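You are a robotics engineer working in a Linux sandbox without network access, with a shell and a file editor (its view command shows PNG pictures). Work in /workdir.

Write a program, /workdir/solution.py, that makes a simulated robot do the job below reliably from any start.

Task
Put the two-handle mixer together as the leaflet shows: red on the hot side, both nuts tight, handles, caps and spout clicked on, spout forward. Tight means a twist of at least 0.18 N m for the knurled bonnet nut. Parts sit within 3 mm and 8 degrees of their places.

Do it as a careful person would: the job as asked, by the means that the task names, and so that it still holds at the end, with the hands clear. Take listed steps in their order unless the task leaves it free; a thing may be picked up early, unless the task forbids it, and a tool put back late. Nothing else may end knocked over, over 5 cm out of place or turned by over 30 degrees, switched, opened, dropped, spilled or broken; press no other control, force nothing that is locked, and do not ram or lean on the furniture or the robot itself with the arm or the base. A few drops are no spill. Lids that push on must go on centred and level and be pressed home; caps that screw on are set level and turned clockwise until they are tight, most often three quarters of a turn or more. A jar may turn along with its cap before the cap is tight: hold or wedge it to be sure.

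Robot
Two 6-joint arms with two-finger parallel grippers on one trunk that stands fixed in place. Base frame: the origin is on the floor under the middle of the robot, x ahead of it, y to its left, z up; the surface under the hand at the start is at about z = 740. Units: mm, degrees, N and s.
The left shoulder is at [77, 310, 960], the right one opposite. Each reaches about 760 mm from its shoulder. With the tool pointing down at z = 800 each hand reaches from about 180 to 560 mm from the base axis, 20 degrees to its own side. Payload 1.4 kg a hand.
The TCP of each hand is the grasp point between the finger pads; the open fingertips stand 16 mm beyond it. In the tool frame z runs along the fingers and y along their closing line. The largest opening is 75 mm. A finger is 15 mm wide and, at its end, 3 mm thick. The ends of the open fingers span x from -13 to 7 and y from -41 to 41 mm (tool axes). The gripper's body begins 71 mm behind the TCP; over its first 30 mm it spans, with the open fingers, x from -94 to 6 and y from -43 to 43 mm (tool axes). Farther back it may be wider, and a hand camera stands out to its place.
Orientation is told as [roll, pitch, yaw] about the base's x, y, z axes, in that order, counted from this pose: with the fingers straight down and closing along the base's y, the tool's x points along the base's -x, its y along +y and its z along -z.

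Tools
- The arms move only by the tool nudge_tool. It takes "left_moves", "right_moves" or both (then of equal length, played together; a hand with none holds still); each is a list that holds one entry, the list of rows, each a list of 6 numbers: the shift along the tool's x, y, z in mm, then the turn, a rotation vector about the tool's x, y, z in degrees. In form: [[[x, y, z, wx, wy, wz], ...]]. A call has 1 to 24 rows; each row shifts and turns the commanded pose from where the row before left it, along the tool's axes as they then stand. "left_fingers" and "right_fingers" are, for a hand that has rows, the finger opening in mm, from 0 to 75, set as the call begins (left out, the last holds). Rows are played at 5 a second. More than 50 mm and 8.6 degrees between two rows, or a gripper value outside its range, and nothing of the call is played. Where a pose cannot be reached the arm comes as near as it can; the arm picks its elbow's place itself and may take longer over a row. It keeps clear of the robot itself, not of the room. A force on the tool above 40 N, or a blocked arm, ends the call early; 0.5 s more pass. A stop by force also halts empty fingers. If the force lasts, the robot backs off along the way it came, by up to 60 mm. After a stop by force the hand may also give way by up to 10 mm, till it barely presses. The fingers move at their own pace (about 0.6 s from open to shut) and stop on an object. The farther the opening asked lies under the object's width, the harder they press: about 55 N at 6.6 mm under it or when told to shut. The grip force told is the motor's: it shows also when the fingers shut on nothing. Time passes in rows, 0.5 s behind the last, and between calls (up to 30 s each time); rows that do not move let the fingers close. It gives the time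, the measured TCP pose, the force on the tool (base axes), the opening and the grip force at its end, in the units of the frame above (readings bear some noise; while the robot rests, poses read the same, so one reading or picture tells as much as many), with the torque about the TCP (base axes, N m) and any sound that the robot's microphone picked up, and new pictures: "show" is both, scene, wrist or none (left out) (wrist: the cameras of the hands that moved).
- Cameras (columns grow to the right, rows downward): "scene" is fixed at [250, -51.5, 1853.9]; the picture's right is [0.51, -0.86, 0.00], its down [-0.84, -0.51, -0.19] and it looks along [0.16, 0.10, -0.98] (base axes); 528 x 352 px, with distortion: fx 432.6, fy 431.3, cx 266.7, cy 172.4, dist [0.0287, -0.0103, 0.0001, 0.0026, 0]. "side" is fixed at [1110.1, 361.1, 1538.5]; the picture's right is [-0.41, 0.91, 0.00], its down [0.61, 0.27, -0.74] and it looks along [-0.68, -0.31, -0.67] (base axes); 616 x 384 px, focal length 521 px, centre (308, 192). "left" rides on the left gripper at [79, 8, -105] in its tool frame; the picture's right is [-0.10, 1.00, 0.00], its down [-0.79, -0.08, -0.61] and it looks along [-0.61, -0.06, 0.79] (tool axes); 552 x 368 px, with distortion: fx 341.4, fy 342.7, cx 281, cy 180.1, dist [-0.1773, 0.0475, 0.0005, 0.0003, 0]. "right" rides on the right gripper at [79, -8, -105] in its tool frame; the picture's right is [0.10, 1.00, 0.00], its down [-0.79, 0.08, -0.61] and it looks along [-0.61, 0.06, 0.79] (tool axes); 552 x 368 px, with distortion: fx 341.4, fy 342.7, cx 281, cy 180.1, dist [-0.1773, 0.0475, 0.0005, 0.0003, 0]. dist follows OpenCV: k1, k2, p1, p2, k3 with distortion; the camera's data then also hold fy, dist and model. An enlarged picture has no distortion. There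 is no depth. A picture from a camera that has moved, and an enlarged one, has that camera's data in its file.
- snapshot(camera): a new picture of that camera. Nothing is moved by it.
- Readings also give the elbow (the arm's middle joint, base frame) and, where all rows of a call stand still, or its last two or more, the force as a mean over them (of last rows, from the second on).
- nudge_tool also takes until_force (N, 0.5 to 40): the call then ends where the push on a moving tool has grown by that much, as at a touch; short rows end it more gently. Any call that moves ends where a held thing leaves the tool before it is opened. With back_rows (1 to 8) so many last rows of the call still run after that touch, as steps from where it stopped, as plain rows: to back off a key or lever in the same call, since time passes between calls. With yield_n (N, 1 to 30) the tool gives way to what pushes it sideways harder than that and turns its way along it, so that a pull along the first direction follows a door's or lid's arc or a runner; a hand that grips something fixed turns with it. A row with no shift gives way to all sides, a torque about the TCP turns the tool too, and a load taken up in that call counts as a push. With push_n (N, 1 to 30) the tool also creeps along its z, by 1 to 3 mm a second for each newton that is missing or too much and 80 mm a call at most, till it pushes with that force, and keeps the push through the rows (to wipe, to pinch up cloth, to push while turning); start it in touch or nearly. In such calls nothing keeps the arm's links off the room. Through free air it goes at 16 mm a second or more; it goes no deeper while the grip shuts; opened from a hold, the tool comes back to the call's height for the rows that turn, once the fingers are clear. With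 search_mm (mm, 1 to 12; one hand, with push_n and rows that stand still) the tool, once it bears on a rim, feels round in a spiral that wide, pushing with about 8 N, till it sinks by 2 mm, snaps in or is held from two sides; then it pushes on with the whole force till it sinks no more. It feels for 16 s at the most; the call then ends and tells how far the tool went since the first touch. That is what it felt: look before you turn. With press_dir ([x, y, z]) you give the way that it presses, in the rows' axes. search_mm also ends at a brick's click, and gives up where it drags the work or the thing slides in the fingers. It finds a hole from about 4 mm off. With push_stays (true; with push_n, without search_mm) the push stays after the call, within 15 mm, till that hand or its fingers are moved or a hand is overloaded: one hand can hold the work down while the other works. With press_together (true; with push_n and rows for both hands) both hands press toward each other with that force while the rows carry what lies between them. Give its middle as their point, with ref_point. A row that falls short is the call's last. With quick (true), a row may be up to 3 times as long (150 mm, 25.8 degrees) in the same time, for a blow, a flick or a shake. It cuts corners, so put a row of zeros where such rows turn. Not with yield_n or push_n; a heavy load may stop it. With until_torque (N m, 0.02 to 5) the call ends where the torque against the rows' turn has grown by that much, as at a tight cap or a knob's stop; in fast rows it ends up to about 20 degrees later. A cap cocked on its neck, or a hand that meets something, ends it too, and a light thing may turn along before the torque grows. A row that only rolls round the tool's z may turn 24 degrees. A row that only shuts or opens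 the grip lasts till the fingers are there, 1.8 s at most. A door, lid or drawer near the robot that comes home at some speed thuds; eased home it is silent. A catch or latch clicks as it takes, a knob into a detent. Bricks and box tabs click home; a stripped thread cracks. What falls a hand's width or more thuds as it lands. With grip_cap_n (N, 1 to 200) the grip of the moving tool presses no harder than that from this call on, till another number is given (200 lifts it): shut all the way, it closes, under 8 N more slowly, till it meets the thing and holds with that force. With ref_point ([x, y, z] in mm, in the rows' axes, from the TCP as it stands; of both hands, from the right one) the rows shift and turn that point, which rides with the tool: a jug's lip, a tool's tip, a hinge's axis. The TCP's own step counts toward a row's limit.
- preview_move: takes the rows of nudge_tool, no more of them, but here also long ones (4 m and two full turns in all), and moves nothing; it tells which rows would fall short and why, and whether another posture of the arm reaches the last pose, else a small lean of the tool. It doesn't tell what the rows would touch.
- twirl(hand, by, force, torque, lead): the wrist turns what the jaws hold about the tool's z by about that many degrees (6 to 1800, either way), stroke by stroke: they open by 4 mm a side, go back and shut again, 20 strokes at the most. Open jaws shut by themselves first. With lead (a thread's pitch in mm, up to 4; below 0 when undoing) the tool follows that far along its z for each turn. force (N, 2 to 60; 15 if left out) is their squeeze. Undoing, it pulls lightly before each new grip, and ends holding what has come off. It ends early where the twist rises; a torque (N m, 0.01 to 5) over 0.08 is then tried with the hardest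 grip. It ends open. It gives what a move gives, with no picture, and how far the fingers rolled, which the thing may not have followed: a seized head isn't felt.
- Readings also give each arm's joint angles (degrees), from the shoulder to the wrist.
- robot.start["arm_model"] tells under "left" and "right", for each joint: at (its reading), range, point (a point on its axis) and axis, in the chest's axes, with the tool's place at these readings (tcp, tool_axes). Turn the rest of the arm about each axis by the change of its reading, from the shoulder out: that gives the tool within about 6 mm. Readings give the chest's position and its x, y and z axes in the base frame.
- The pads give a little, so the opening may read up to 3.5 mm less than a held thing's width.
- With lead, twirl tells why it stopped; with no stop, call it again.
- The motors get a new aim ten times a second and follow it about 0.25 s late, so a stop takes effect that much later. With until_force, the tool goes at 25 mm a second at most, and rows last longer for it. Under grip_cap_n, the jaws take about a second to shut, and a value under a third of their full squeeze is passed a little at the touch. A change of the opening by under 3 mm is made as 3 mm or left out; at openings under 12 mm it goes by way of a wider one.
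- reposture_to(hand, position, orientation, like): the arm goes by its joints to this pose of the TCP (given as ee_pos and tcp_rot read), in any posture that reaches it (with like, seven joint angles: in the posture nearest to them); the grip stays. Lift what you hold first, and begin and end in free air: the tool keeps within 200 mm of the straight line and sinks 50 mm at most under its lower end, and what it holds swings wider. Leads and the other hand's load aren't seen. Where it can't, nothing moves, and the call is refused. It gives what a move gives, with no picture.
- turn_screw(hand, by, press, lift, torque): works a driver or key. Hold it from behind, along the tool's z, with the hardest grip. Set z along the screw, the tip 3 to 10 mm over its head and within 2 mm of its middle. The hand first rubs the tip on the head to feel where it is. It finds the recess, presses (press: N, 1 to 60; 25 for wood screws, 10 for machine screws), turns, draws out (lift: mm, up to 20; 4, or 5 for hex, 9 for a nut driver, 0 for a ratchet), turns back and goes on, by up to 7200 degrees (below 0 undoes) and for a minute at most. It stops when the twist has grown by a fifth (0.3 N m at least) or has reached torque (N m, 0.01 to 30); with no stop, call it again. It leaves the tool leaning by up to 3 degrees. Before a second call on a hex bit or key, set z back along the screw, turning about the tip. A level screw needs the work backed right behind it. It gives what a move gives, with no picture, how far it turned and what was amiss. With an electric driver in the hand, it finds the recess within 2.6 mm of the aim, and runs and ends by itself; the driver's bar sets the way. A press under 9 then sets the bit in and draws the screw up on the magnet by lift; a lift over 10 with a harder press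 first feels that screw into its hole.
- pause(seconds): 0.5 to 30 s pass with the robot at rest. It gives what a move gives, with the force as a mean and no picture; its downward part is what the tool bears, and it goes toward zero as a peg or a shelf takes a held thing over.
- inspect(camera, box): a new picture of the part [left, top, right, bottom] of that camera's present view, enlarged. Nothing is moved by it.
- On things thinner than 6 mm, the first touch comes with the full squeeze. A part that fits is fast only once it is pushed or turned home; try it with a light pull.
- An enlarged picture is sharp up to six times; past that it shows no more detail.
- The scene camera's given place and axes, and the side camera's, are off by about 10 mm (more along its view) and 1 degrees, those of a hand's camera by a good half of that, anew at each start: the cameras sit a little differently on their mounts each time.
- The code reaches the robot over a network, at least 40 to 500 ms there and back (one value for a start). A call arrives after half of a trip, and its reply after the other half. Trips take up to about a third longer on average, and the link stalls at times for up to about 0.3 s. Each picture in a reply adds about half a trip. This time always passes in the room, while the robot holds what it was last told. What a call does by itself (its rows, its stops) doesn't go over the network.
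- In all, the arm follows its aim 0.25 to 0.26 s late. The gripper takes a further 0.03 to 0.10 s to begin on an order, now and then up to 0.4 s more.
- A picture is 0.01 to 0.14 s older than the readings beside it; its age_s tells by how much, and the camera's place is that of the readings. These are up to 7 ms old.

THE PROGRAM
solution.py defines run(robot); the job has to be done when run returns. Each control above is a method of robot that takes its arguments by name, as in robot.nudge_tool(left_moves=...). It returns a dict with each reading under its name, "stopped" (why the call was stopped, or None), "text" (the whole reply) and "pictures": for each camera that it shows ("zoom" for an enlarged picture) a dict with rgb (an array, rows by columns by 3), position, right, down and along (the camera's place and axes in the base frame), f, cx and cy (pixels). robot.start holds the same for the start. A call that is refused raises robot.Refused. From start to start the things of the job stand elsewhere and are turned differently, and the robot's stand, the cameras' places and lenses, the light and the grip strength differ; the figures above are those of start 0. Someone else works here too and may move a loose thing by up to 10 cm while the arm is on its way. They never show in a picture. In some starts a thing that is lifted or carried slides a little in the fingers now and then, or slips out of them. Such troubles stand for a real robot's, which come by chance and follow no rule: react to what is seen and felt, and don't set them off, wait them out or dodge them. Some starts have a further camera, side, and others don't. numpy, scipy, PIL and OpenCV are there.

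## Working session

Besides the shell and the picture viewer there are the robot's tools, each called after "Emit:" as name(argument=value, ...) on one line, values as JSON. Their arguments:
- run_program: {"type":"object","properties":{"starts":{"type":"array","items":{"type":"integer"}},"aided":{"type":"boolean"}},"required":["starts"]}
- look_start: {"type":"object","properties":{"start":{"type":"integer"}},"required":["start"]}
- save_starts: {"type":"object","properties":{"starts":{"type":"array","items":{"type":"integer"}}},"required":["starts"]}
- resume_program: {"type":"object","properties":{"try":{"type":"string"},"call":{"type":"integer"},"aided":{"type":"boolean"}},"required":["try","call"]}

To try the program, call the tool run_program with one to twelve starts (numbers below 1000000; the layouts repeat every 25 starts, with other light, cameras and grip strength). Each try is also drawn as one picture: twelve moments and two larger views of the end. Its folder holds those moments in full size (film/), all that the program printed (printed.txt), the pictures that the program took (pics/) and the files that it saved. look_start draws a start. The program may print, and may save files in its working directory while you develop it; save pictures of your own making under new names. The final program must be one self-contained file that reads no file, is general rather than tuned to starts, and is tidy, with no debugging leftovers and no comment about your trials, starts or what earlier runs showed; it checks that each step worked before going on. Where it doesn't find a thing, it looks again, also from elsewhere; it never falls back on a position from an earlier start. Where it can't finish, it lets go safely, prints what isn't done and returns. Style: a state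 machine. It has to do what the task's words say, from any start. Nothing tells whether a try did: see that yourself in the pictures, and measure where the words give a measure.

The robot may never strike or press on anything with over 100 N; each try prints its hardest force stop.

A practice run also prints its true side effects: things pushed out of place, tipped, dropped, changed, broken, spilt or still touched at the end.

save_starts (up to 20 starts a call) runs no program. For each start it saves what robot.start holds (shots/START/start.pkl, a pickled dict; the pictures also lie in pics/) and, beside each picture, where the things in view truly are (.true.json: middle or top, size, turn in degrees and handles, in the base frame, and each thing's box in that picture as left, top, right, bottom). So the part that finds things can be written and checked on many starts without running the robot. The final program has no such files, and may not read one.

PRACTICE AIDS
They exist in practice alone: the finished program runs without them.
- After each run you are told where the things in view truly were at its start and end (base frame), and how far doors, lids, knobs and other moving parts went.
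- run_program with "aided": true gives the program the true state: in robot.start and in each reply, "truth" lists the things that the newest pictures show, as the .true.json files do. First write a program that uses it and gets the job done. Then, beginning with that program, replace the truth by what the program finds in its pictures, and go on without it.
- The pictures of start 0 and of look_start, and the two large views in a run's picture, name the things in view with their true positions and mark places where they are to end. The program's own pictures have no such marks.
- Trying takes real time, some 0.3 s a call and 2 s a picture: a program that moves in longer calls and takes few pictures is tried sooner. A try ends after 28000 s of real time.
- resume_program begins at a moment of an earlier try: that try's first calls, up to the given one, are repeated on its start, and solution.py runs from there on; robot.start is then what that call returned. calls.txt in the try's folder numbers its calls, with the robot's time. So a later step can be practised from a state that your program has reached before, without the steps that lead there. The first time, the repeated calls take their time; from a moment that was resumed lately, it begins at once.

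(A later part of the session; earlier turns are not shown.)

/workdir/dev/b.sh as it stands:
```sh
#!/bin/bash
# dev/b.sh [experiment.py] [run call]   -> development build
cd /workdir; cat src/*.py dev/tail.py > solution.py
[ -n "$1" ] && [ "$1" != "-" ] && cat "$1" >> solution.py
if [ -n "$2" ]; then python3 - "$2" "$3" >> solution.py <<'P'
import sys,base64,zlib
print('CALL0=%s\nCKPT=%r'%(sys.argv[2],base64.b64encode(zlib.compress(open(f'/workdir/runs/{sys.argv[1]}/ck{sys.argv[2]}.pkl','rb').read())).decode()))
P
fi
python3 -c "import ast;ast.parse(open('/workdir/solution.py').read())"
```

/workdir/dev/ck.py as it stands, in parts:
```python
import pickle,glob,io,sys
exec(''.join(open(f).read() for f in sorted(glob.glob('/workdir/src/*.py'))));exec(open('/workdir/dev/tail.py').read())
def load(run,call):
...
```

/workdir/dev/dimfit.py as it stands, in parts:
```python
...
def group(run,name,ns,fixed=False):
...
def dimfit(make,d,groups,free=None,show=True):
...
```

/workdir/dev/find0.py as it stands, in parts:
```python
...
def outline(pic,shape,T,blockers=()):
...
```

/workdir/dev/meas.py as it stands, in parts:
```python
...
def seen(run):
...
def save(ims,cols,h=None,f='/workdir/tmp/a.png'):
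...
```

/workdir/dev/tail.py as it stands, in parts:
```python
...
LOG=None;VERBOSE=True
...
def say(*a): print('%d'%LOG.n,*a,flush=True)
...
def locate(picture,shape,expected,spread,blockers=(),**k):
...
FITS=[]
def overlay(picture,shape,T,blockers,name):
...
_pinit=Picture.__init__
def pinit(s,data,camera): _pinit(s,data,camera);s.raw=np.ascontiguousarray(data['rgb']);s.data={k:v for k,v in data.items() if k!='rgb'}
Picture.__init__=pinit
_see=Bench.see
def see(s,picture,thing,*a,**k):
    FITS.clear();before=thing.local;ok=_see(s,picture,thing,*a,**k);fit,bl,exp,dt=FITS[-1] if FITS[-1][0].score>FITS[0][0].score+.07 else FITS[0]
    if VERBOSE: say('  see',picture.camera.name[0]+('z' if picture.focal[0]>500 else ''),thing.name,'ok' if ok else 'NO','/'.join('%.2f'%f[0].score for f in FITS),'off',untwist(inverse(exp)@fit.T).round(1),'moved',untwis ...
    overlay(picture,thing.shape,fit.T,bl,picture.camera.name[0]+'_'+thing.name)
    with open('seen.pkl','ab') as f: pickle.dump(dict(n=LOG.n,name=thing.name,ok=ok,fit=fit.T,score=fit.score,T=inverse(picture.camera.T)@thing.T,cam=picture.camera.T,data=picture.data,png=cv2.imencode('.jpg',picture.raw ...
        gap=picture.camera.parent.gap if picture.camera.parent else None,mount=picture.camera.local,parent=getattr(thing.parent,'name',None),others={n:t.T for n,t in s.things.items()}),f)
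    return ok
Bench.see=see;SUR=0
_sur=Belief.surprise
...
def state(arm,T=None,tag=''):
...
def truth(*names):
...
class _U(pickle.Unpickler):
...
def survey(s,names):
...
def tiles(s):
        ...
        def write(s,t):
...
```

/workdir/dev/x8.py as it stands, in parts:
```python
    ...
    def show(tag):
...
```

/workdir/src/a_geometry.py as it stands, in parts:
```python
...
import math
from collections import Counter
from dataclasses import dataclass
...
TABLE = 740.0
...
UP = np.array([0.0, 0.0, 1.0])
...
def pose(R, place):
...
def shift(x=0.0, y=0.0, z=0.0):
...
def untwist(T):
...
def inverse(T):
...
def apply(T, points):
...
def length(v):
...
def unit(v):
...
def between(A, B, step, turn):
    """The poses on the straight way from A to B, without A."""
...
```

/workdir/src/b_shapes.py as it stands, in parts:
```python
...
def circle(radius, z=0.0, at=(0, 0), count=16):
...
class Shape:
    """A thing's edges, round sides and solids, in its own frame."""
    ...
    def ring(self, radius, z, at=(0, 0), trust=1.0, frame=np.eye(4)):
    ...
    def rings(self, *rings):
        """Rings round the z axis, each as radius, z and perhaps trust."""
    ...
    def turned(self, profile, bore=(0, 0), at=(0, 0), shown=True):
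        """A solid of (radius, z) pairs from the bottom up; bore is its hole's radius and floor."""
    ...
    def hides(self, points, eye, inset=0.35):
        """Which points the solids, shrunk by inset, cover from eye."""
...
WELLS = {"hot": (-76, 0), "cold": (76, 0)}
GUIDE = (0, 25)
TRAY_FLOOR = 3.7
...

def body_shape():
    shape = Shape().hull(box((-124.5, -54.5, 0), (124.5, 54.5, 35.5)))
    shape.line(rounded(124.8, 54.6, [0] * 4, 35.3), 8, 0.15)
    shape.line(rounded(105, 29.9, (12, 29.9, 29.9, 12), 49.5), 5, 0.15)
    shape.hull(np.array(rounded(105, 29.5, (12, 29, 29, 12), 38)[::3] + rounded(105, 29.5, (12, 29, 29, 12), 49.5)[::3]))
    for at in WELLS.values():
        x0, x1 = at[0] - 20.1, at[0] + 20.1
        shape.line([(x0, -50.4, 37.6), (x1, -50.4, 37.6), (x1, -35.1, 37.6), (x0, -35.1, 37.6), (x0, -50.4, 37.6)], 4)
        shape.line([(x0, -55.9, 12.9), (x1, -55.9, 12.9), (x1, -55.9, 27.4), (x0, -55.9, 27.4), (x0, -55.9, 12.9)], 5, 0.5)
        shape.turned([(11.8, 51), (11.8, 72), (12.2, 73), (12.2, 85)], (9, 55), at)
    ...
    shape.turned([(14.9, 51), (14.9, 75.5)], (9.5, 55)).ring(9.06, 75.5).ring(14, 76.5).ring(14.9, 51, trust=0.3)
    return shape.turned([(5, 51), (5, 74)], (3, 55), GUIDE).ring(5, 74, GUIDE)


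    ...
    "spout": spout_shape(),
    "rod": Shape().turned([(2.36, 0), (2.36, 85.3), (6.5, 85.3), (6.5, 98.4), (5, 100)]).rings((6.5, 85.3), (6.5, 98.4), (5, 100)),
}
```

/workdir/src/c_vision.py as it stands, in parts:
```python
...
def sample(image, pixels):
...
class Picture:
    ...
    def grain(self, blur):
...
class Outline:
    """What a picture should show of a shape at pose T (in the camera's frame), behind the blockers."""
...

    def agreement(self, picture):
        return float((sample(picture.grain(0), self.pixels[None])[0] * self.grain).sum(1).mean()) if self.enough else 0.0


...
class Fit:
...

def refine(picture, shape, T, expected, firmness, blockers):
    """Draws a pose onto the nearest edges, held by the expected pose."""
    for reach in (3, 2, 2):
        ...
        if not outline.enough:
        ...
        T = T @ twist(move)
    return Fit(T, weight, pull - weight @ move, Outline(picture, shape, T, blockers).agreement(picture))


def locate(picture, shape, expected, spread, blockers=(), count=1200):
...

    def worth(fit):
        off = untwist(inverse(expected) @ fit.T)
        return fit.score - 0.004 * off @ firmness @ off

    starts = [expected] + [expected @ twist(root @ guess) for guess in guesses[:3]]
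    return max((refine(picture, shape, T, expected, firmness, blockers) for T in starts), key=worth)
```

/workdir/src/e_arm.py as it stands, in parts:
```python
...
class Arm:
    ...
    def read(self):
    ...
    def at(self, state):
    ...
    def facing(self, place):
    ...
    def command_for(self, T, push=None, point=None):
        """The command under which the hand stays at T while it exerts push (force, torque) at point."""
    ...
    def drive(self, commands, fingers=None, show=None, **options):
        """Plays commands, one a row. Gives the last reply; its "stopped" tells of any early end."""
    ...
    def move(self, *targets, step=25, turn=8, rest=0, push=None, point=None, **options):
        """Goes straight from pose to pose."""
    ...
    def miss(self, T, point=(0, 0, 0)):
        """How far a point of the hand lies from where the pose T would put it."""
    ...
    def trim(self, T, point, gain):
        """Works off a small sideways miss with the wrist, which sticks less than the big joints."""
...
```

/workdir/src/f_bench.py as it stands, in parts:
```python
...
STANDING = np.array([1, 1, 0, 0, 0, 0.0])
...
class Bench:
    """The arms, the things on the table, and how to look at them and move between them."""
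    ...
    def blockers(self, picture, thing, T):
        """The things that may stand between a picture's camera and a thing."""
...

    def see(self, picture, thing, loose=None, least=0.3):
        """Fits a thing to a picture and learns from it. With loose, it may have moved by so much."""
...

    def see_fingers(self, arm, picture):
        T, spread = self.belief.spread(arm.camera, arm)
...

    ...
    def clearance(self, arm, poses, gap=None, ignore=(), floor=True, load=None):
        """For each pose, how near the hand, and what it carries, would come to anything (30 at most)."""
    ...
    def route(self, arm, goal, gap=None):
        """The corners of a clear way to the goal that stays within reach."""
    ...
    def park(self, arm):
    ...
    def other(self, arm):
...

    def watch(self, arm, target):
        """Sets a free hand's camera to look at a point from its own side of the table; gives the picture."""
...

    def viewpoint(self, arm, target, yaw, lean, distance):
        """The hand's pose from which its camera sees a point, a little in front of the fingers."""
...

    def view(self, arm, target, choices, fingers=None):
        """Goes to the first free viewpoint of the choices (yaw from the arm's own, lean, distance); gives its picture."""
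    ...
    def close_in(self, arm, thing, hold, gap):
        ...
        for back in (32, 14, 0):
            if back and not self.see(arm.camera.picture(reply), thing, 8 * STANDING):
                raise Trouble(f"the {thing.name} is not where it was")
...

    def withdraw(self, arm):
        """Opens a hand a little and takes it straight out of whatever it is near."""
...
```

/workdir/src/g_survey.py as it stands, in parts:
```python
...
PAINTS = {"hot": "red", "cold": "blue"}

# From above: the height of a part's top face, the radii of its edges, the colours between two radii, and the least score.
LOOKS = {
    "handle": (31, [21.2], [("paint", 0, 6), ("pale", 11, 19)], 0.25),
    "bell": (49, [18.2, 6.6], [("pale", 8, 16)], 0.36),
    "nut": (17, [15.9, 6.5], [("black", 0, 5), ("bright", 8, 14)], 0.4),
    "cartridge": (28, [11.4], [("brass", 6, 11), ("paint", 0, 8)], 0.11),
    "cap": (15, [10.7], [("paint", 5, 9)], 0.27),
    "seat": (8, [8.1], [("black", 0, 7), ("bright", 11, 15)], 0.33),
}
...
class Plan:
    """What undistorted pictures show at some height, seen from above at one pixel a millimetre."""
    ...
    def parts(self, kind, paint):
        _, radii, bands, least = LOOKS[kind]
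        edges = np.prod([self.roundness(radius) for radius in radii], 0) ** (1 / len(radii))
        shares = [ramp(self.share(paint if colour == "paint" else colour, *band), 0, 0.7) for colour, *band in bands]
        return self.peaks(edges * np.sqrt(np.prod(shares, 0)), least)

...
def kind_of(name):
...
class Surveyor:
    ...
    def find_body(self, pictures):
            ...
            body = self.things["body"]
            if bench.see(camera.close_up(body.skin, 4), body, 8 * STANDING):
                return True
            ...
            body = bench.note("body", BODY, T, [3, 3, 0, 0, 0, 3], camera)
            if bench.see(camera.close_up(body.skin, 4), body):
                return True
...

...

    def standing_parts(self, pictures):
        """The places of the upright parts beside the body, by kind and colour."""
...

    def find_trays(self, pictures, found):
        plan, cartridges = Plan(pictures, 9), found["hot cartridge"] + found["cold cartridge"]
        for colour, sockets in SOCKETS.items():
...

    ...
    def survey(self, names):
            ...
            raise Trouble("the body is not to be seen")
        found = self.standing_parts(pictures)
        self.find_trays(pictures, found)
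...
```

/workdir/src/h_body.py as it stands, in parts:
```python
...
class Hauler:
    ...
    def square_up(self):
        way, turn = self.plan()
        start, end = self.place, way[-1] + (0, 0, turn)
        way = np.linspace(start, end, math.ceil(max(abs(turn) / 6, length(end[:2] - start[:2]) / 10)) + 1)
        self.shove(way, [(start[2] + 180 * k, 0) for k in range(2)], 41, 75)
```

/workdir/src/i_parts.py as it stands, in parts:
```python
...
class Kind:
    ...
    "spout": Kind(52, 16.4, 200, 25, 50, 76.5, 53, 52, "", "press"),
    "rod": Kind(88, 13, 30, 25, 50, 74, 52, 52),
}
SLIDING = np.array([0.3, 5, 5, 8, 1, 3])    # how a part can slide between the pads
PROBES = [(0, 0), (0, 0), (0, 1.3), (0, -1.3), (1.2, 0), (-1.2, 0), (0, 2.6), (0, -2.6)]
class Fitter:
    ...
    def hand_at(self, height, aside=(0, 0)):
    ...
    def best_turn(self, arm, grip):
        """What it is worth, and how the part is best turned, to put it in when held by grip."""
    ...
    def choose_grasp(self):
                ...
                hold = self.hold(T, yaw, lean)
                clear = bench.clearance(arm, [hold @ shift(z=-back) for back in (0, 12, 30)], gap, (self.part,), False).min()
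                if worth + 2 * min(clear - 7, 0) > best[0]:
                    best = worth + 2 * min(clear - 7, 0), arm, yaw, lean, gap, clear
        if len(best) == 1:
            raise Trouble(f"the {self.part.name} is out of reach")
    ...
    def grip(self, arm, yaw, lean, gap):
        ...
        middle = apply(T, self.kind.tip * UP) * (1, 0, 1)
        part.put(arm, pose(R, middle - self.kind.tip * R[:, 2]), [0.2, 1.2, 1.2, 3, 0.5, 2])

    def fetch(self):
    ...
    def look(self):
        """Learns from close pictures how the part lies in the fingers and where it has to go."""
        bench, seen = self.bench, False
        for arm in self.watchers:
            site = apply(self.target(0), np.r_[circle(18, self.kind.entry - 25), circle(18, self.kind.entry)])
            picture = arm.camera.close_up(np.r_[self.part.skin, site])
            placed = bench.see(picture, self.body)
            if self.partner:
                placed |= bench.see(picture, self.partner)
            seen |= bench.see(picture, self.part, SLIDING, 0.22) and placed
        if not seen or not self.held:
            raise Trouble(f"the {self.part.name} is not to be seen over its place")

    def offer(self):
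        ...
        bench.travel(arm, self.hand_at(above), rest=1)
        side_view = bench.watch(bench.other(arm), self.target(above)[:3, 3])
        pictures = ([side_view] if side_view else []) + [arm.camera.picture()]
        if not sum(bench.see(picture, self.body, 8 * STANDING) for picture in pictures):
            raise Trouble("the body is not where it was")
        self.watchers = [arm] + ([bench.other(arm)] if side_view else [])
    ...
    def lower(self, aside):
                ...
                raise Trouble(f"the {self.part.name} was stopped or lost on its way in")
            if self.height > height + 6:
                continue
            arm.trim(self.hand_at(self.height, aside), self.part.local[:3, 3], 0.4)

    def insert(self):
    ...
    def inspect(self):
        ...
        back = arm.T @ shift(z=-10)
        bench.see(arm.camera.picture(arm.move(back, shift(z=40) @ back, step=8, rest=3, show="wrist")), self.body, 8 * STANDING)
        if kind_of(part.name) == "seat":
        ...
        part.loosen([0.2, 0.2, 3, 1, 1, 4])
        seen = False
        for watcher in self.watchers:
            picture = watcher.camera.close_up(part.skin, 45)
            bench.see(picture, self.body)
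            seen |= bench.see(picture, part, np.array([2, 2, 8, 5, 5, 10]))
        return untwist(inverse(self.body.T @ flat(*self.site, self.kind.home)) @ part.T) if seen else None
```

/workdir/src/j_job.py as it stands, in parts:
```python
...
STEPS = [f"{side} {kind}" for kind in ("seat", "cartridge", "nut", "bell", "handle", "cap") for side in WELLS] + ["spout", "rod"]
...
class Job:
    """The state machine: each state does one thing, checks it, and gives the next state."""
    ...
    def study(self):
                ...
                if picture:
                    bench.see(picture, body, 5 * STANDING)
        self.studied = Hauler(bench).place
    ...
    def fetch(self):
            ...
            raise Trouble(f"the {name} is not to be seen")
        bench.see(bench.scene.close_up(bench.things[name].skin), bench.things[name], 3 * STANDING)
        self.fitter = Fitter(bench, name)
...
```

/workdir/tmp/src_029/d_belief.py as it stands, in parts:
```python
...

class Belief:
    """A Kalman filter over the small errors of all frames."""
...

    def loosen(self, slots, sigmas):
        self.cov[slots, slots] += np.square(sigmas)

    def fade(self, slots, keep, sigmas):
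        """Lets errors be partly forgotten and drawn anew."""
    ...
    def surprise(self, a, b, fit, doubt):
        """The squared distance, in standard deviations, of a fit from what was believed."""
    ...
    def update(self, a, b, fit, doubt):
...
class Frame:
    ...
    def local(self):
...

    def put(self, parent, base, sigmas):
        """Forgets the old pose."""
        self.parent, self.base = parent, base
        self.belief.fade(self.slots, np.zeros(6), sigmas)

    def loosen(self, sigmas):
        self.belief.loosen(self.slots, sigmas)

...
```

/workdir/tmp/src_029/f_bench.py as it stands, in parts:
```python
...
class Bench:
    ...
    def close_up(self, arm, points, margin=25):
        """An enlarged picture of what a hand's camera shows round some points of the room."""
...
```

View /workdir/tmp/a.png

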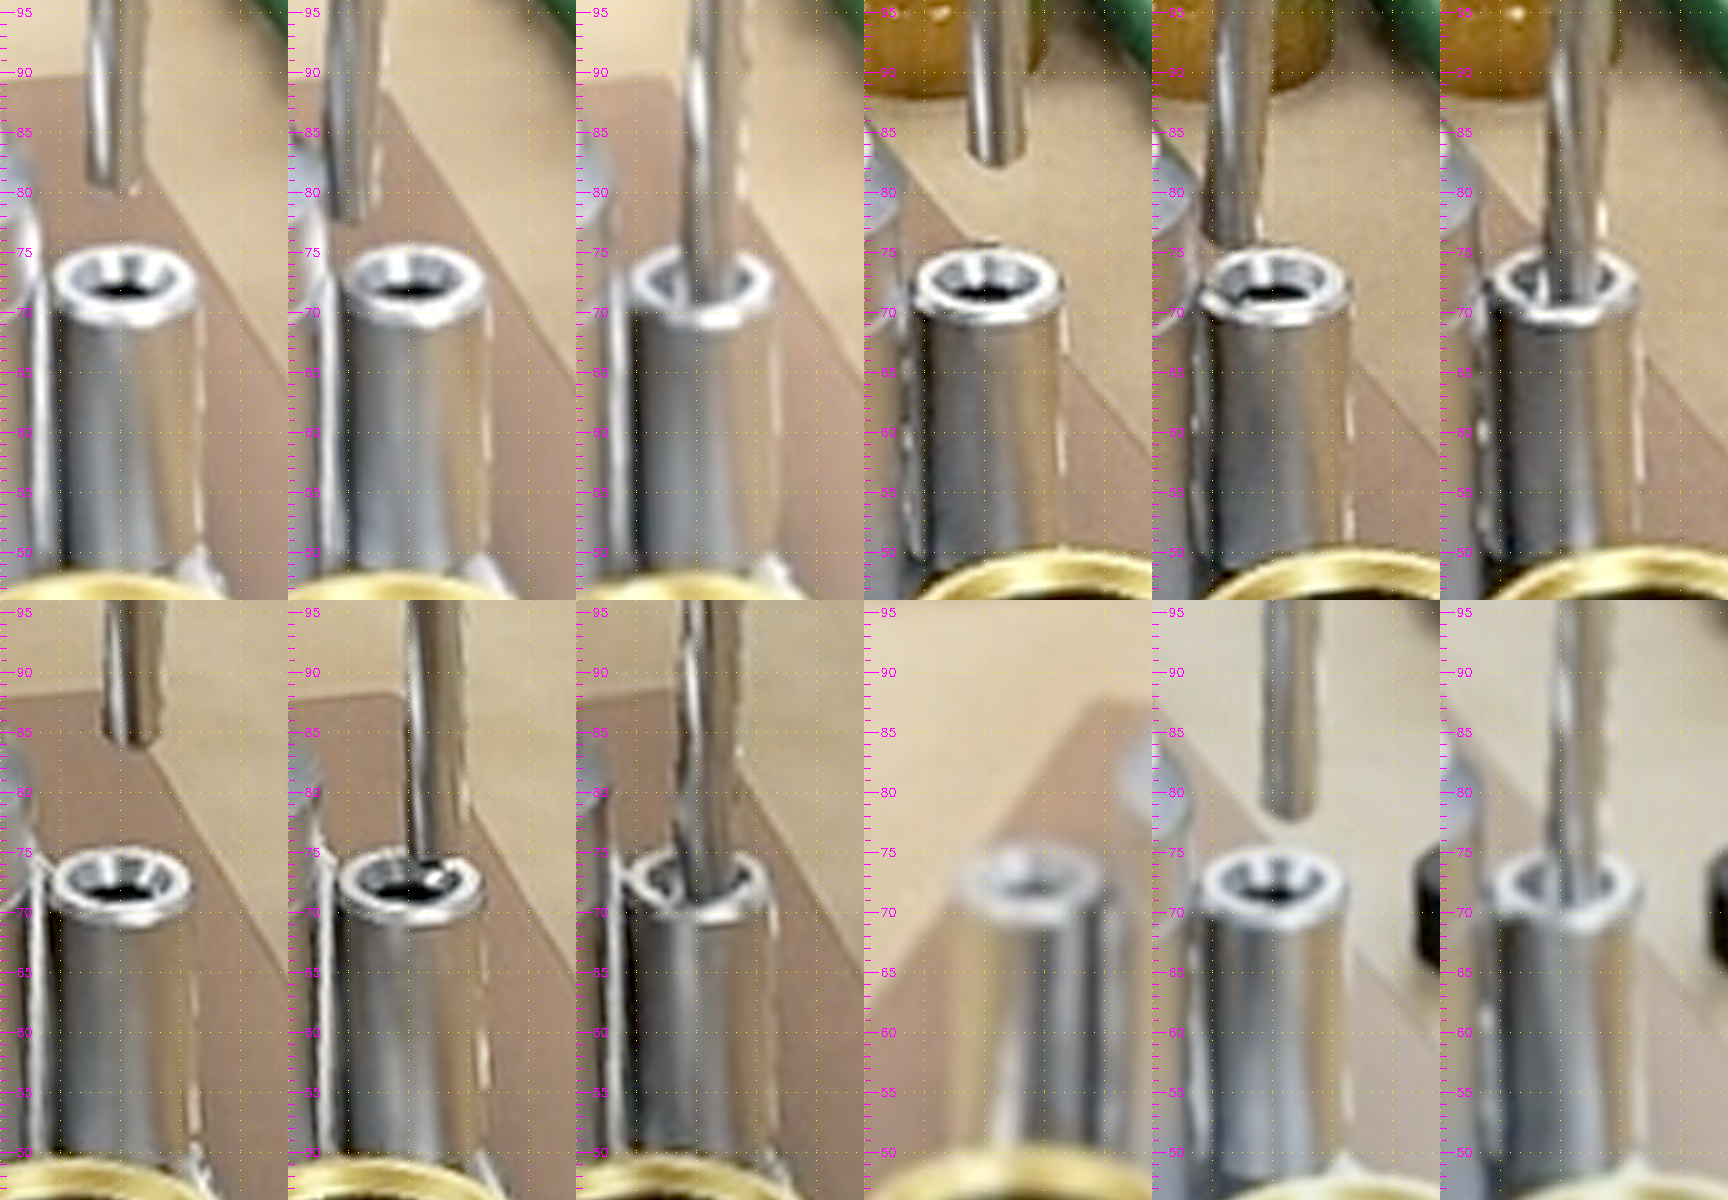

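```bash
cd /workdir; cat > tmp/gf.py <<'E'
exec(open('/workdir/dev/dimfit.py').read())
import copy
def body(d):
    s=copy.deepcopy(B0);at=(d['x'],d['y'])
    return s.turned([(d['r'],51),(d['r'],d['z'])],(3,55),at).ring(d['r'],d['z'],at).ring(d['f'],d['zf'],at)
src=open('/workdir/src/b_shapes.py').read().split('def body_shape')[1].split('@cache')[0]
exec('def body0'+src.replace('return shape.turned([(5, 51), (5, 74)], (3, 55), GUIDE).ring(5, 74, GUIDE)','return shape'));B0=body0()
gs=[]
for run in ('033_start0','033_start6','033_start16','033_start20'):
    es=[e for e in seen(run) if e['name']=='body' and e['data']['f']>500 and e['gap'] and 'spout' in e['others'] and e['score']>.4]
    for e in es[:6]: gs.append(group(run,'body',[e['n']]))
for run in ('034_start1','034_start22','034_start9'):
    es=[e for e in seen(run) if e['name']=='body' and e['data']['f']>500 and e['gap'] and e['score']>.4]
    for e in es[:8]: gs.append(group(run,'body',[e['n']]))
print(len(gs))
import io,contextlib
ims=dimfit(body,dict(x=0,y=23.3,r=6,z=72.3,f=4.2,zf=73),gs)
E
python3 tmp/gf.py | grep -v "   W"; cat > tmp/rf.py <<'E'
exec(open('/workdir/dev/dimfit.py').read())
def rod(d): return rings(Shape().turned([(d['r'],0),(d['r'],d['z0']),(d['R'],d['z1']),(d['R'],d['z2']),(d['rt'],100)]),d,[('r','f'),('R','z1'),('R','z2'),('rt',100)])
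gs=[group('033_start0','rod',[243,244]),group('033_start6','rod',[276,277]),group('033_start6','rod',[280,281]),group('033_start16','rod',[212,213]),group('033_start16','rod',[216,217]),group('033_start20','rod',[278,279]),group('033_start20','rod',[282,283]),group('033_start20','rod',[300,301]),group('033_start16','rod',[252,253]),group('034_start1','rod',[1103,1104])]
ims=dimfit(rod,dict(r=2.36,f=0.3,z0=81.5,R=6.5,z1=85,z2=98,rt=4.8),gs)
save(ims,2)
E
python3 tmp/rf.py
```

```text
med 0.18 {'p0': 8.08, 'p': 8.19, 'z1': 5.96, 'r': 10.9, 'z2': 13.45, 'rt': 9.45, 'h': 15.07}
med 0.24 {'r': 16.24, 'rt': 15.66, 'b': 6.53, 'h': 16.37}
med 0.24 {'r0': 24.83, 'r1': 20.87, 'z1': 44.81, 'rt': 18.21, 'h': 48.25, 'b': 6.58}
med 0.31 {'hub': 11.57, 'z0': 7.84, 'r': 21.59, 'z1': 16.89, 'rb': 20.34, 'z2': 23.73, 'rt': 21.24, 'h': 30.47, 'b': 8.47, 'bc': 9.71, 'zc': 29.25, 'zb': 23.47}
med 0.21 {'rb': 8.09, 'r0': 8.22, 'o1': 14.65, 'o2': 16.51, 'z1': 22.17, 'rf': 11.42, 'rg': 11.49, 'z2': 26.04, 'r1': 5.74, 'z3': 45.0, 'z4': 45.51, 'r2': 3.95, 'rt': 3.05, 'h': 60.32}
med 0.29 {'rb': 8.42, 'rs': 8.95, 'o1': 6.2, 'o2': 8.15, 'o3': 14.2, 'o4': 16.15, 'z1': 25.05, 'rf': 15.07, 'z2': 32.16, 'rg': 11.9, 'z3': 35.13, 'r': 8.09, 'zc': 68.63, 'R': 35.92, 'A': 167.21, 'ny': 0.01, 'na': -1.26, 'n0': -0.76, 'n1': 13.09, 'rn': 10.27}
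48
med 0.42 {'x': -0.08, 'y': 23.06, 'r': 6.39, 'z': 72.46, 'f': 4.28, 'zf': 72.93}
med 0.18 {'p0': 8.08, 'p': 8.19, 'z1': 5.96, 'r': 10.9, 'z2': 13.45, 'rt': 9.45, 'h': 15.07}
   W [300.77 -79.46 894.9 ] was [300.65 -79.46 893.84] c [ 0.05  0.06  0.05 -0.05 -0.06 -0.05]
   W [300.46 -79.66 885.99] was [300.36 -79.52 885.04] c [-0.    0.   -0.01  0.   -0.    0.01]
med 0.24 {'r': 16.24, 'rt': 15.66, 'b': 6.53, 'h': 16.37}
   W [298.11 -79.58 878.4 ] was [297.91 -79.76 877.91] c [ 0.05  0.07  0.04 -0.05 -0.07 -0.04]
   W [296.47 -80.75 868.39] was [296.21 -80.88 865.57] c [ 0.03  0.06  0.01 -0.03 -0.06 -0.01]
med 0.24 {'r0': 24.83, 'r1': 20.87, 'z1': 44.81, 'rt': 18.21, 'h': 48.25, 'b': 6.58}
   W [297.75 -80.71 879.67] was [297.5  -80.44 878.97] c [ 0.05  0.1  -0.   -0.05 -0.1   0.  ]
   W [297.   -81.29 869.6 ] was [296.86 -80.98 869.05] c [ 0.01 -0.01  0.   -0.01  0.01 -0.  ]
med 0.31 {'hub': 11.57, 'z0': 7.84, 'r': 21.59, 'z1': 16.89, 'rb': 20.34, 'z2': 23.73, 'rt': 21.24, 'h': 30.47, 'b': 8.47, 'bc': 9.71, 'zc': 29.25, 'zb': 23.47}
   W [300.83 -73.67 882.15] was [300.63 -73.75 881.74] c [ 0.05  0.07  0.04 -0.05 -0.07 -0.04]
   W [298.02 -80.99 847.86] was [297.95 -80.68 847.49] c [ 0.01 -0.02 -0.03 -0.01  0.02  0.03]
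   W [297.53 -78.73 868.58] was [297.45 -78.7  868.19] c [-0.02 -0.01 -0.04  0.02  0.01  0.04]
med 0.21 {'rb': 8.09, 'r0': 8.22, 'o1': 14.65, 'o2': 16.51, 'z1': 22.17, 'rf': 11.42, 'rg': 11.49, 'z2': 26.04, 'r1': 5.74, 'z3': 45.0, 'z4': 45.51, 'r2': 3.95, 'rt': 3.05, 'h': 60.32}
   W [297.58 -81.49 803.51] was [297.52 -81.11 802.  ] c [ 0.01 -0.06 -0.02 -0.01  0.06  0.02]
   W [297.2  -78.89 840.82] was [297.11 -78.91 839.72] c [ 0.03  0.03  0.04 -0.03 -0.03 -0.04]
   W [294.83 -80.7  831.58] was [294.91 -80.74 830.41] c [ 0.05  0.08  0.05 -0.05 -0.08 -0.05]
med 0.29 {'rb': 8.42, 'rs': 8.95, 'o1': 6.2, 'o2': 8.15, 'o3': 14.2, 'o4': 16.15, 'z1': 25.05, 'rf': 15.07, 'z2': 32.16, 'rg': 11.9, 'z3': 35.13, 'r': 8.09, 'zc': 68.63, 'R': 35.92, 'A': 167.21, 'ny': 0.01, 'na': -1.26, 'n0': -0.76, 'n1': 13.09, 'rn': 10.27}
   W [295.7   -5.66 832.76] was [295.59  -5.62 833.98] c [ 0.02  0.2   0.21 -0.02 -0.2  -0.21]
   W [295.12  -5.33 819.42] was [295.27  -5.02 820.7 ] c [ 0.02  0.11  0.11 -0.02 -0.11 -0.11]
med 0.33 {'r': 2.34, 'f': 0.25, 'z0': 80.46, 'R': 6.87, 'z1': 85.06, 'z2': 98.15, 'rt': 4.94}
   W [313.57  -9.71 825.53] was [313.77  -9.77 825.55] c [-0.01  0.02  0.02  0.01 -0.02 -0.02]
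   W [323.14  11.25 825.22] was [322.9   10.91 825.99] c [-0.01  0.02  0.01  0.01 -0.02 -0.01]
   W [324.97  12.05 818.58] was [325.01  11.57 819.22] c [-0.    0.01  0.01  0.   -0.01 -0.01]
   W [325.26  -8.39 825.54] was [324.99  -9.21 825.11] c [-0.    0.    0.02  0.   -0.   -0.02]
   W [324.56  -7.62 817.59] was [324.3   -7.89 817.28] c [-0.    0.   -0.01  0.   -0.    0.01]
   W [305.91 -16.33 830.61] was [305.81 -16.46 829.67] c [-0.01  0.02  0.03  0.01 -0.02 -0.03]
   W [306.48 -14.67 817.21] was [306.42 -14.72 816.64] c [-0.    0.01  0.02  0.   -0.01 -0.02]
   W [303.68 -17.08 793.06] was [303.95 -16.78 792.77] c [ 0.    0.02  0.02 -0.   -0.02 -0.02]
   W [323.57  -9.67 792.05] was [323.68  -9.26 791.99] c [-0.    0.01  0.01  0.   -0.01 -0.01]
   W [322.55  -5.23 790.65] was [324.16  -6.09 790.74] c [-0.02  0.05  0.08  0.02 -0.05 -0.08]
```

```bash
cd /workdir; cp -r src tmp/src_034; python3 - <<'E'
def sub(p,*pairs):
    s=open(p).read()
    for a,b in zip(pairs[::2],pairs[1::2]):
        assert s.count(a)==1,(p,a,s.count(a));s=s.replace(a,b)
    open(p,'w').write(s)
open('/workdir/dev/sub.py','w').write('''def sub(p,*pairs):
    p='/workdir/'+p;s=open(p).read()
    for a,b in zip(pairs[::2],pairs[1::2]):
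        assert s.count(a)==1,(p,a,s.count(a));s=s.replace(a,b)
    open(p,'w').write(s)
''')
sub('src/b_shapes.py','GUIDE = (0, 25)','GUIDE = (0, 23)',
'return shape.turned([(5, 51), (5, 74)], (3, 55), GUIDE).ring(5, 74, GUIDE)','return shape.turned([(6.2, 51), (6.2, 72.5)], (4, 55), GUIDE).ring(6.2, 72.5, GUIDE).ring(4.3, 72.9, GUIDE)',
'''Shape().turned([(2.36, 0), (2.36, 85.3), (6.5, 85.3), (6.5, 98.4), (5, 100)]).rings((6.5, 85.3), (6.5, 98.4), (5, 100)),''',
'''Shape().turned([(2.35, 0), (2.35, 80.7), (6.8, 85), (6.8, 98.1), (4.95, 100)])
    .rings((2.3, 0.2), (6.8, 85, 0.5), (6.8, 98.1), (4.95, 100)),''')
sub('src/c_vision.py','''    def worth(fit):
        off''','''    def worth(fit):
        off''',
'''def refine(picture, shape, T, expected, firmness, blockers):
    """Draws a pose onto the nearest edges, held by the expected pose."""''','''def refine(picture, shape, T, expected, firmness, blockers, count):
    """Draws a pose onto the nearest edges, held by the expected pose, in which count edge points show."""''',
'Outline(picture, shape, T, blockers).agreement(picture))','Outline(picture, shape, T, blockers).agreement(picture, count))',
'''    def agreement(self, picture):
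        return float((sample(picture.grain(0), self.pixels[None])[0] * self.grain).sum(1).mean()) if self.enough else 0.0''',
'''    def agreement(self, picture, count):
        """How well the picture's edges run along the outline, which gains nothing by shrinking below count points."""
        if not self.enough:
            return 0.0
        return float((sample(picture.grain(0), self.pixels[None])[0] * self.grain).sum() / max(len(self.points), 0.9 * count))''',
'refine(picture, shape, T, expected, firmness, blockers) for T in starts','refine(picture, shape, T, expected, firmness, blockers, len(outline.points)) for T in starts')
sub('src/d_belief.py','''class Belief:''','''def about(point, sigmas):
    """The covariance of a pose that errs by sigmas at some point of it."""
    lever = np.eye(6)
    lever[:3, 3:] = np.radians(np.cross(np.eye(3), point))
    return lever @ np.diag(np.square(sigmas)) @ lever.T


class Belief:''',
'''    def loosen(self, slots, sigmas):
        self.cov[slots, slots] += np.square(sigmas)''','''    def loosen(self, slots, errors):
        """Adds errors, given as standard deviations or as a covariance."""
        self.cov[np.ix_(slots, slots)] += errors if np.ndim(errors) == 2 else np.diag(np.square(errors))

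    def save(self):
        return self.mean.copy(), self.cov.copy()

    def restore(self, saved):
        self.mean, self.cov = saved[0].copy(), saved[1].copy()''',
'''    def put(self, parent, base, sigmas):
        """Forgets the old pose."""
        self.parent, self.base = parent, base
        self.belief.fade(self.slots, np.zeros(6), sigmas)

    def loosen(self, sigmas):
        self.belief.loosen(self.slots, sigmas)''','''    def put(self, parent, base, errors):
        """Forgets the old pose."""
        self.parent, self.base = parent, base
        self.belief.fade(self.slots, np.zeros(6), np.zeros(6))
        self.loosen(errors)

    def loosen(self, errors):
        self.belief.loosen(self.slots, errors)''')
s=open('src/f_bench.py').read()
a=s.index('    def see(self, picture');b=s.index('    def see_fingers')
s=s[:a]+'''    def fit(self, picture, thing, least):
        """Fits a thing to a picture and learns from it. Gives the fit's score, or 0 if it is poor or far-fetched."""
        T, spread = self.belief.spread(picture.camera, thing)
        fit = locate(picture, thing.shape, T, 1.5 * spread + 0.09 * np.eye(6), self.blockers(picture, thing, T))
        doubt = fit.doubt(thing.shape, picture)
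        if fit.score < least or self.belief.surprise(picture.camera, thing, fit, doubt) > 22:
            return 0.0
        self.belief.update(picture.camera, thing, fit, doubt)
        return fit.score

    def see(self, pictures, thing, loose=None, least=0.3):
        """Learns a thing's pose from pictures, and gives their mean score. With loose, it may have moved by so much."""
        before = self.belief.save()
        best = np.mean([self.fit(picture, thing, least) for picture in pictures]), self.belief.save()
        wanted = best[0] + 0.07 / len(pictures)
        for first in range(len(pictures) if loose is not None and wanted < 0.62 else 0):
            self.belief.restore(before)
            thing.loosen(loose)
            score = np.mean([self.fit(picture, thing, least) for picture in pictures[first:] + pictures[:first]])
            if score > wanted:
                best, wanted = (score, self.belief.save()), score
        self.belief.restore(best[1])
        return best[0]

'''+s[b:]
a=s.index('    def watch(');b=s.index('    def viewpoint')
s=s[:a]+'''    def watch(self, arm, points, ignore):
        """Sets a free hand's camera to see some points past the things round them, from its own side; gives the picture."""
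        target, choices = points.mean(0), []
        around = [(thing.shape, inverse(thing.T)) for thing in self.things.values() if thing not in ignore]
        sight = unit(self.other(arm).camera.T[:3, 3] - target)
        for yaw in np.arange(-35, -121, -5) * arm.side:
            for lean in (40, 30, 20):
                eye = apply(self.viewpoint(arm, target, yaw, lean, 400), arm.camera.local[:3, 3])
                hidden = sum(shape.hides(apply(back, points), apply(back, eye), -inset).mean() for shape, back in around for inset in (1, 6))
                cost = 30 * hidden + 10 * (unit(eye - target) @ sight) ** 2 + 0.1 * abs(abs(yaw) - 70) - 0.2 * lean
                choices.append((cost, (yaw - arm.facing(target), lean, 400)))
        return self.view(arm, target, [choice for _, choice in sorted(choices)], 75)

'''+s[b:]
s=s.replace("self.see(arm.camera.picture(reply), thing","self.see([arm.camera.picture(reply)], thing")
open('src/f_bench.py','w').write(s)

sub('src/g_survey.py','bench.see(camera.close_up(body.skin, 4), body, 8','bench.see([camera.close_up(body.skin, 4)], body, 8','bench.see(camera.close_up(body.skin, 4), body):','bench.see([camera.close_up(body.skin, 4)], body):')
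sub('src/h_body.py','''        start, end = self.place, way[-1] + (0, 0, turn)
''','''        turn /= math.ceil(abs(turn) / 100 + 1e-6)
        start, end = self.place, way[-1] + (0, 0, turn)
''')
sub('src/j_job.py','bench.see(picture, body, 5','bench.see([picture], body, 5','bench.see(bench.scene.close_up(bench.things[name].skin), ','bench.see([bench.scene.close_up(bench.things[name].skin)], ')
sub('src/i_parts.py','"rod": Kind(88, 13, 30, 25, 50, 74, 52, 52)','"rod": Kind(87, 13.6, 30, 25, 50, 73, 52, 52)',
'''SLIDING = np.array([0.3, 5, 5, 8, 1, 3])    # how a part can slide between the pads''','''SLIDING = np.array([0.2, 4, 4, 8, 1.5, 3])    # how a part can slide between the pads''',
'''                clear = bench.clearance(arm, [hold @ shift(z=-back) for back in (0, 12, 30)], gap, (self.part,), False).min()
                if worth + 2 * min(clear - 7, 0) > best[0]:
                    best = worth + 2 * min(clear - 7, 0), arm, yaw, lean, gap, clear
''','''                stages = [(30, gap), (12, gap), (0, gap), (0, (gap + kind.width) / 2), (0, kind.width)]
                clear = min(bench.clearance(arm, [hold @ shift(z=-back)], opening, (self.part,), False)[0] for back, opening in stages)
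                worth += 2 * min(clear - 7, 0) + 8 * min(clear - 2.5, 0)
                if worth > best[0]:
                    best = worth, arm, yaw, lean, gap, clear
''',
'''[0.2, 1.2, 1.2, 3, 0.5, 2])''','''about(self.kind.tip * UP, [0.2, 1.2, 1.2, 3, 0.7, 2]))''',
'''        bench, seen = self.bench, False
        for arm in self.watchers:
            site = apply(self.target(0), np.r_[circle(18, self.kind.entry - 25), circle(18, self.kind.entry)])
            picture = arm.camera.close_up(np.r_[self.part.skin, site])
            placed = bench.see(picture, self.body)
            if self.partner:
                placed |= bench.see(picture, self.partner)
            seen |= bench.see(picture, self.part, SLIDING, 0.22) and placed
        if not seen or not self.held:
''','''        bench, kind = self.bench, self.kind
        site = apply(self.target(0), np.r_[circle(18, kind.entry - 25), circle(18, kind.entry)])
        pictures = [arm.camera.close_up(np.r_[self.part.skin, site]) for arm in self.watchers]
        placed = sum(bench.see(pictures, thing) for thing in (self.body, self.partner) if thing)
        if not (bench.see(pictures, self.part, about(kind.tip * UP, SLIDING), 0.22) and placed and self.held):
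''',
'''        side_view = bench.watch(bench.other(arm), self.target(above)[:3, 3])
        pictures = ([side_view] if side_view else []) + [arm.camera.picture()]
        if not sum(bench.see(picture, self.body, 8 * STANDING) for picture in pictures):
''','''        way_in = apply(self.target(self.kind.entry), np.outer((0, 5, 10, 20, 40), UP))
        side_view = bench.watch(bench.other(arm), way_in, (self.part, self.body, self.partner))
        if not bench.see([arm.camera.picture()] + ([side_view] if side_view else []), self.body, 8 * STANDING):
''',
'''            if self.height > height + 6:
                continue
            arm.trim(self.hand_at(self.height, aside), self.part.local[:3, 3], 0.4)
''','''            there, foot = self.hand_at(self.height, aside), self.part.local[:3, 3]
            if self.height > height + 5 and length(arm.miss(there, foot)) > 3:
                return
            if self.height < height + 6:
                arm.trim(there, foot, 0.4)
''',
'''        bench.see(arm.camera.picture(arm.move(back, shift(z=40) @ back, step=8, rest=3, show="wrist")), self.body, 8 * STANDING)''',
'''        bench.see([arm.camera.picture(arm.move(back, shift(z=40) @ back, step=8, rest=3, show="wrist"))], self.body, 8 * STANDING)''',
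'''        seen = False
        for watcher in self.watchers:
            picture = watcher.camera.close_up(part.skin, 45)
            bench.see(picture, self.body)
            seen |= bench.see(picture, part, np.array([2, 2, 8, 5, 5, 10]))
''','''        pictures = [watcher.camera.close_up(part.skin, 45) for watcher in self.watchers]
        bench.see(pictures, self.body)
        seen = bench.see(pictures, part, np.array([2, 2, 8, 5, 5, 10]))
''')
# survey
s=open('src/g_survey.py').read()
s=s.replace("and the least score.","and the usual score.")
for a,b in (('19)], 0.25)','19)], 0.52)'),('16)], 0.36)','16)], 0.61)'),('14)], 0.4)','14)], 0.68)'),('8)], 0.11)','8)], 0.25)'),('9)], 0.27)','9)], 0.55)'),('15)], 0.33)','15)], 0.57)')): assert a in s;s=s.replace(a,b)
s=s.replace("_, radii, bands, least = LOOKS[kind]","_, radii, bands, usual = LOOKS[kind]").replace("np.sqrt(np.prod(shares, 0)), least)","np.sqrt(np.prod(shares, 0)) / usual, 0.5)")
a=s.index('    def standing_parts');b=s.index('    def find_trays')
s=s[:a]+'''    def standing_parts(self, pictures, names):
        """The places beside the body where the named parts may stand, by kind and colour, the likeliest first."""
        back, peaks, taken, found = inverse(self.things["body"].T), [], [], defaultdict(list)
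        for kind in LOOKS.keys() & map(kind_of, names):
            height, radii, bands, _ = LOOKS[kind]
            plan = Plan(pictures, height + 2)
            for side in PAINTS if any(band[0] == "paint" for band in bands) else [""]:
                peaks += [(score, place, radii[0], f"{side} {kind}".strip()) for score, place in plan.parts(kind, PAINTS.get(side))]
        for _, place, radius, label in sorted(peaks, key=lambda peak: -peak[0]):
            beside = (np.abs(apply(back, (*place, TABLE))[:2]) > (125, 55)).any()
            if beside and all(length(place - other) > size + radius - 4 for other, size in taken):
                found[label].append(place)
                taken.append((place, radius))
        return dict(found)

'''+s[b:]
s=s.replace('found["hot cartridge"] + found["cold cartridge"]','found.get("hot cartridge", []) + found.get("cold cartridge", [])').replace("self.standing_parts(pictures)","self.standing_parts(pictures, names)")
open('src/g_survey.py','w').write(s)
sub('src/a_geometry.py','from collections import Counter','from collections import Counter, defaultdict')
sub('dev/tail.py','''_see=Bench.see
def see(s,picture,thing,*a,**k):
    FITS.clear();before=thing.local;ok=_see(s,picture,thing,*a,**k);fit,bl,exp,dt=FITS[-1] if FITS[-1][0].score>FITS[0][0].score+.07 else FITS[0]
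    if VERBOSE: say('  see',picture.camera.name[0]+('z' if picture.focal[0]>500 else ''),thing.name,'ok' if ok else 'NO','/'.join('%.2f'%f[0].score for f in FITS),'off',untwist(inverse(exp)@fit.T).round(1),'moved',untwist(inverse(before)@thing.local).round(1),'sur %.0f'%SUR)
    overlay(picture,thing.shape,fit.T,bl,picture.camera.name[0]+'_'+thing.name)
    with open('seen.pkl','ab') as f: pickle.dump(dict(n=LOG.n,name=thing.name,ok=ok,fit=fit.T,score=fit.score,T=inverse(picture.camera.T)@thing.T,cam=picture.camera.T,data=picture.data,png=cv2.imencode('.jpg',picture.raw,[cv2.IMWRITE_JPEG_QUALITY,95])[1],exp=exp,
        gap=picture.camera.parent.gap if picture.camera.parent else None,mount=picture.camera.local,parent=getattr(thing.parent,'name',None),others={n:t.T for n,t in s.things.items()}),f)
    return ok
Bench.see=see;SUR=0''','''_fit=Bench.fit
def fit_(s,picture,thing,*a):
    globals()['SUR']=0;r=_fit(s,picture,thing,*a);TRIED.append('%s%s:%.2f%s'%(picture.camera.name[0],'z' if picture.focal[0]>500 else '',FITS[-1][0].score,'' if r and SUR<10 else '(%.0f%s)'%(SUR,'' if r else 'x')));return r
Bench.fit=fit_;TRIED=[]
_see=Bench.see
def see(s,pictures,thing,*a,**k):
    FITS.clear();TRIED.clear();before=thing.local;ok=_see(s,pictures,thing,*a,**k);n=len(pictures)
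    if VERBOSE: say('  see',thing.name,'%.2f'%ok if ok else 'NO',' | '.join(' '.join(TRIED[i:i+n]) for i in range(0,len(TRIED),n)),'moved',untwist(inverse(before)@thing.local).round(1))
    for picture in pictures:
        T=inverse(picture.camera.T)@thing.T
        overlay(picture,thing.shape,T,s.blockers(picture,thing,T),picture.camera.name[0]+'_'+thing.name)
        with open('seen.pkl','ab') as f: pickle.dump(dict(n=picture.n,name=thing.name,ok=ok,score=ok,T=T,cam=picture.camera.T,data=picture.data,png=cv2.imencode('.jpg',picture.raw,[cv2.IMWRITE_JPEG_QUALITY,95])[1],
            gap=picture.camera.parent.gap if picture.camera.parent else None,mount=picture.camera.local,parent=getattr(thing.parent,'name',None),others={n:t.T for n,t in s.things.items()}),f)
    return ok
Bench.see=see;SUR=0''',
"s.data={k:v for k,v in data.items() if k!='rgb'}","s.data={k:v for k,v in data.items() if k!='rgb'};s.n=LOG.n")
E
grep -n "\.see(" src/*.py | cut -c1-170
```

```text
src/f_bench.py:186:            if back and not self.see([arm.camera.picture(reply)], thing, 8 * STANDING):
src/g_survey.py:115:            if bench.see([camera.close_up(body.skin, 4)], body, 8 * STANDING):
src/g_survey.py:119:            if bench.see([camera.close_up(body.skin, 4)], body):
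src/i_parts.py:147:        placed = sum(bench.see(pictures, thing) for thing in (self.body, self.partner) if thing)
src/i_parts.py:148:        if not (bench.see(pictures, self.part, about(kind.tip * UP, SLIDING), 0.22) and placed and self.held):
src/i_parts.py:158:        if not bench.see([arm.camera.picture()] + ([side_view] if side_view else []), self.body, 8 * STANDING):
src/i_parts.py:264:        bench.see([arm.camera.picture(arm.move(back, shift(z=40) @ back, step=8, rest=3, show="wrist"))], self.body, 8 * STANDING)
src/i_parts.py:269:        bench.see(pictures, self.body)
src/i_parts.py:270:        seen = bench.see(pictures, part, np.array([2, 2, 8, 5, 5, 10]))
src/j_job.py:50:                    bench.see([picture], body, 5 * STANDING)
src/j_job.py:69:        bench.see([bench.scene.close_up(bench.things[name].skin)], bench.things[name], 3 * STANDING)
```

```bash
cd /workdir; cat > dev/x16.py <<'E'

def main(R):
    job=Job(R);b=job.bench;state=job.begin
    while state!=job.fetch: state=state()
    rng=np.random.default_rng(int(abs(R.start['left_ee_pos'][0])*1000));out=[]
    order=['spout','rod']+STEPS[:-2]
    for name in order:
        try:
            job.todo=order[order.index(name):]
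            job.surveyor.survey(job.todo)
            if name not in b.things: say('missing',name);continue
            n0=LOG.n;job.fetch();f=job.fitter;arm=f.arm
            f.turn=f.best_turn(arm,inverse(f.part.local))[1]
            corners=b.route(arm,f.hand_at(f.kind.entry+15))
            way=[T for p,q in zip([arm.T]+corners,corners) for T in between(p,q,25,8)]
            k=int(rng.integers(1,len(way)-3));arm.lag=np.zeros(6)
            r=arm.drive([arm.command_for(T) for T in way[:k]]);at=f.part.T[:3,3];real=bool(r['stopped'])
            if not real: arm.drive([arm.command_for(T) for T in way[k:k+3]],fingers=f.kind.width+10)
            b.things.pop(name);b.link('pause',seconds=3)
            for a in b.arms.values(): b.park(a)
            R.snapshot(camera='scene');say('DROP',name,'real' if real else '',at.round(),'k',k,len(way))
            kind=kind_of(name);truth(kind)
            out.append(dict(name=name,at=at,n0=n0,n=LOG.n,truth=LOG.truth,cam=b.scene.T,things={n:t.T for n,t in b.things.items()}))
            pickle.dump(out,open('drops.pkl','wb'))
        except Trouble as t:
            print('Trouble:',t)
            for a in b.arms.values(): b.withdraw(a)
            if name in b.things and b.things[name].parent: b.things.pop(name)
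    job.surveyor.tiles()
E
dev/b.sh dev/x16.py
```

```text
(no output)
```

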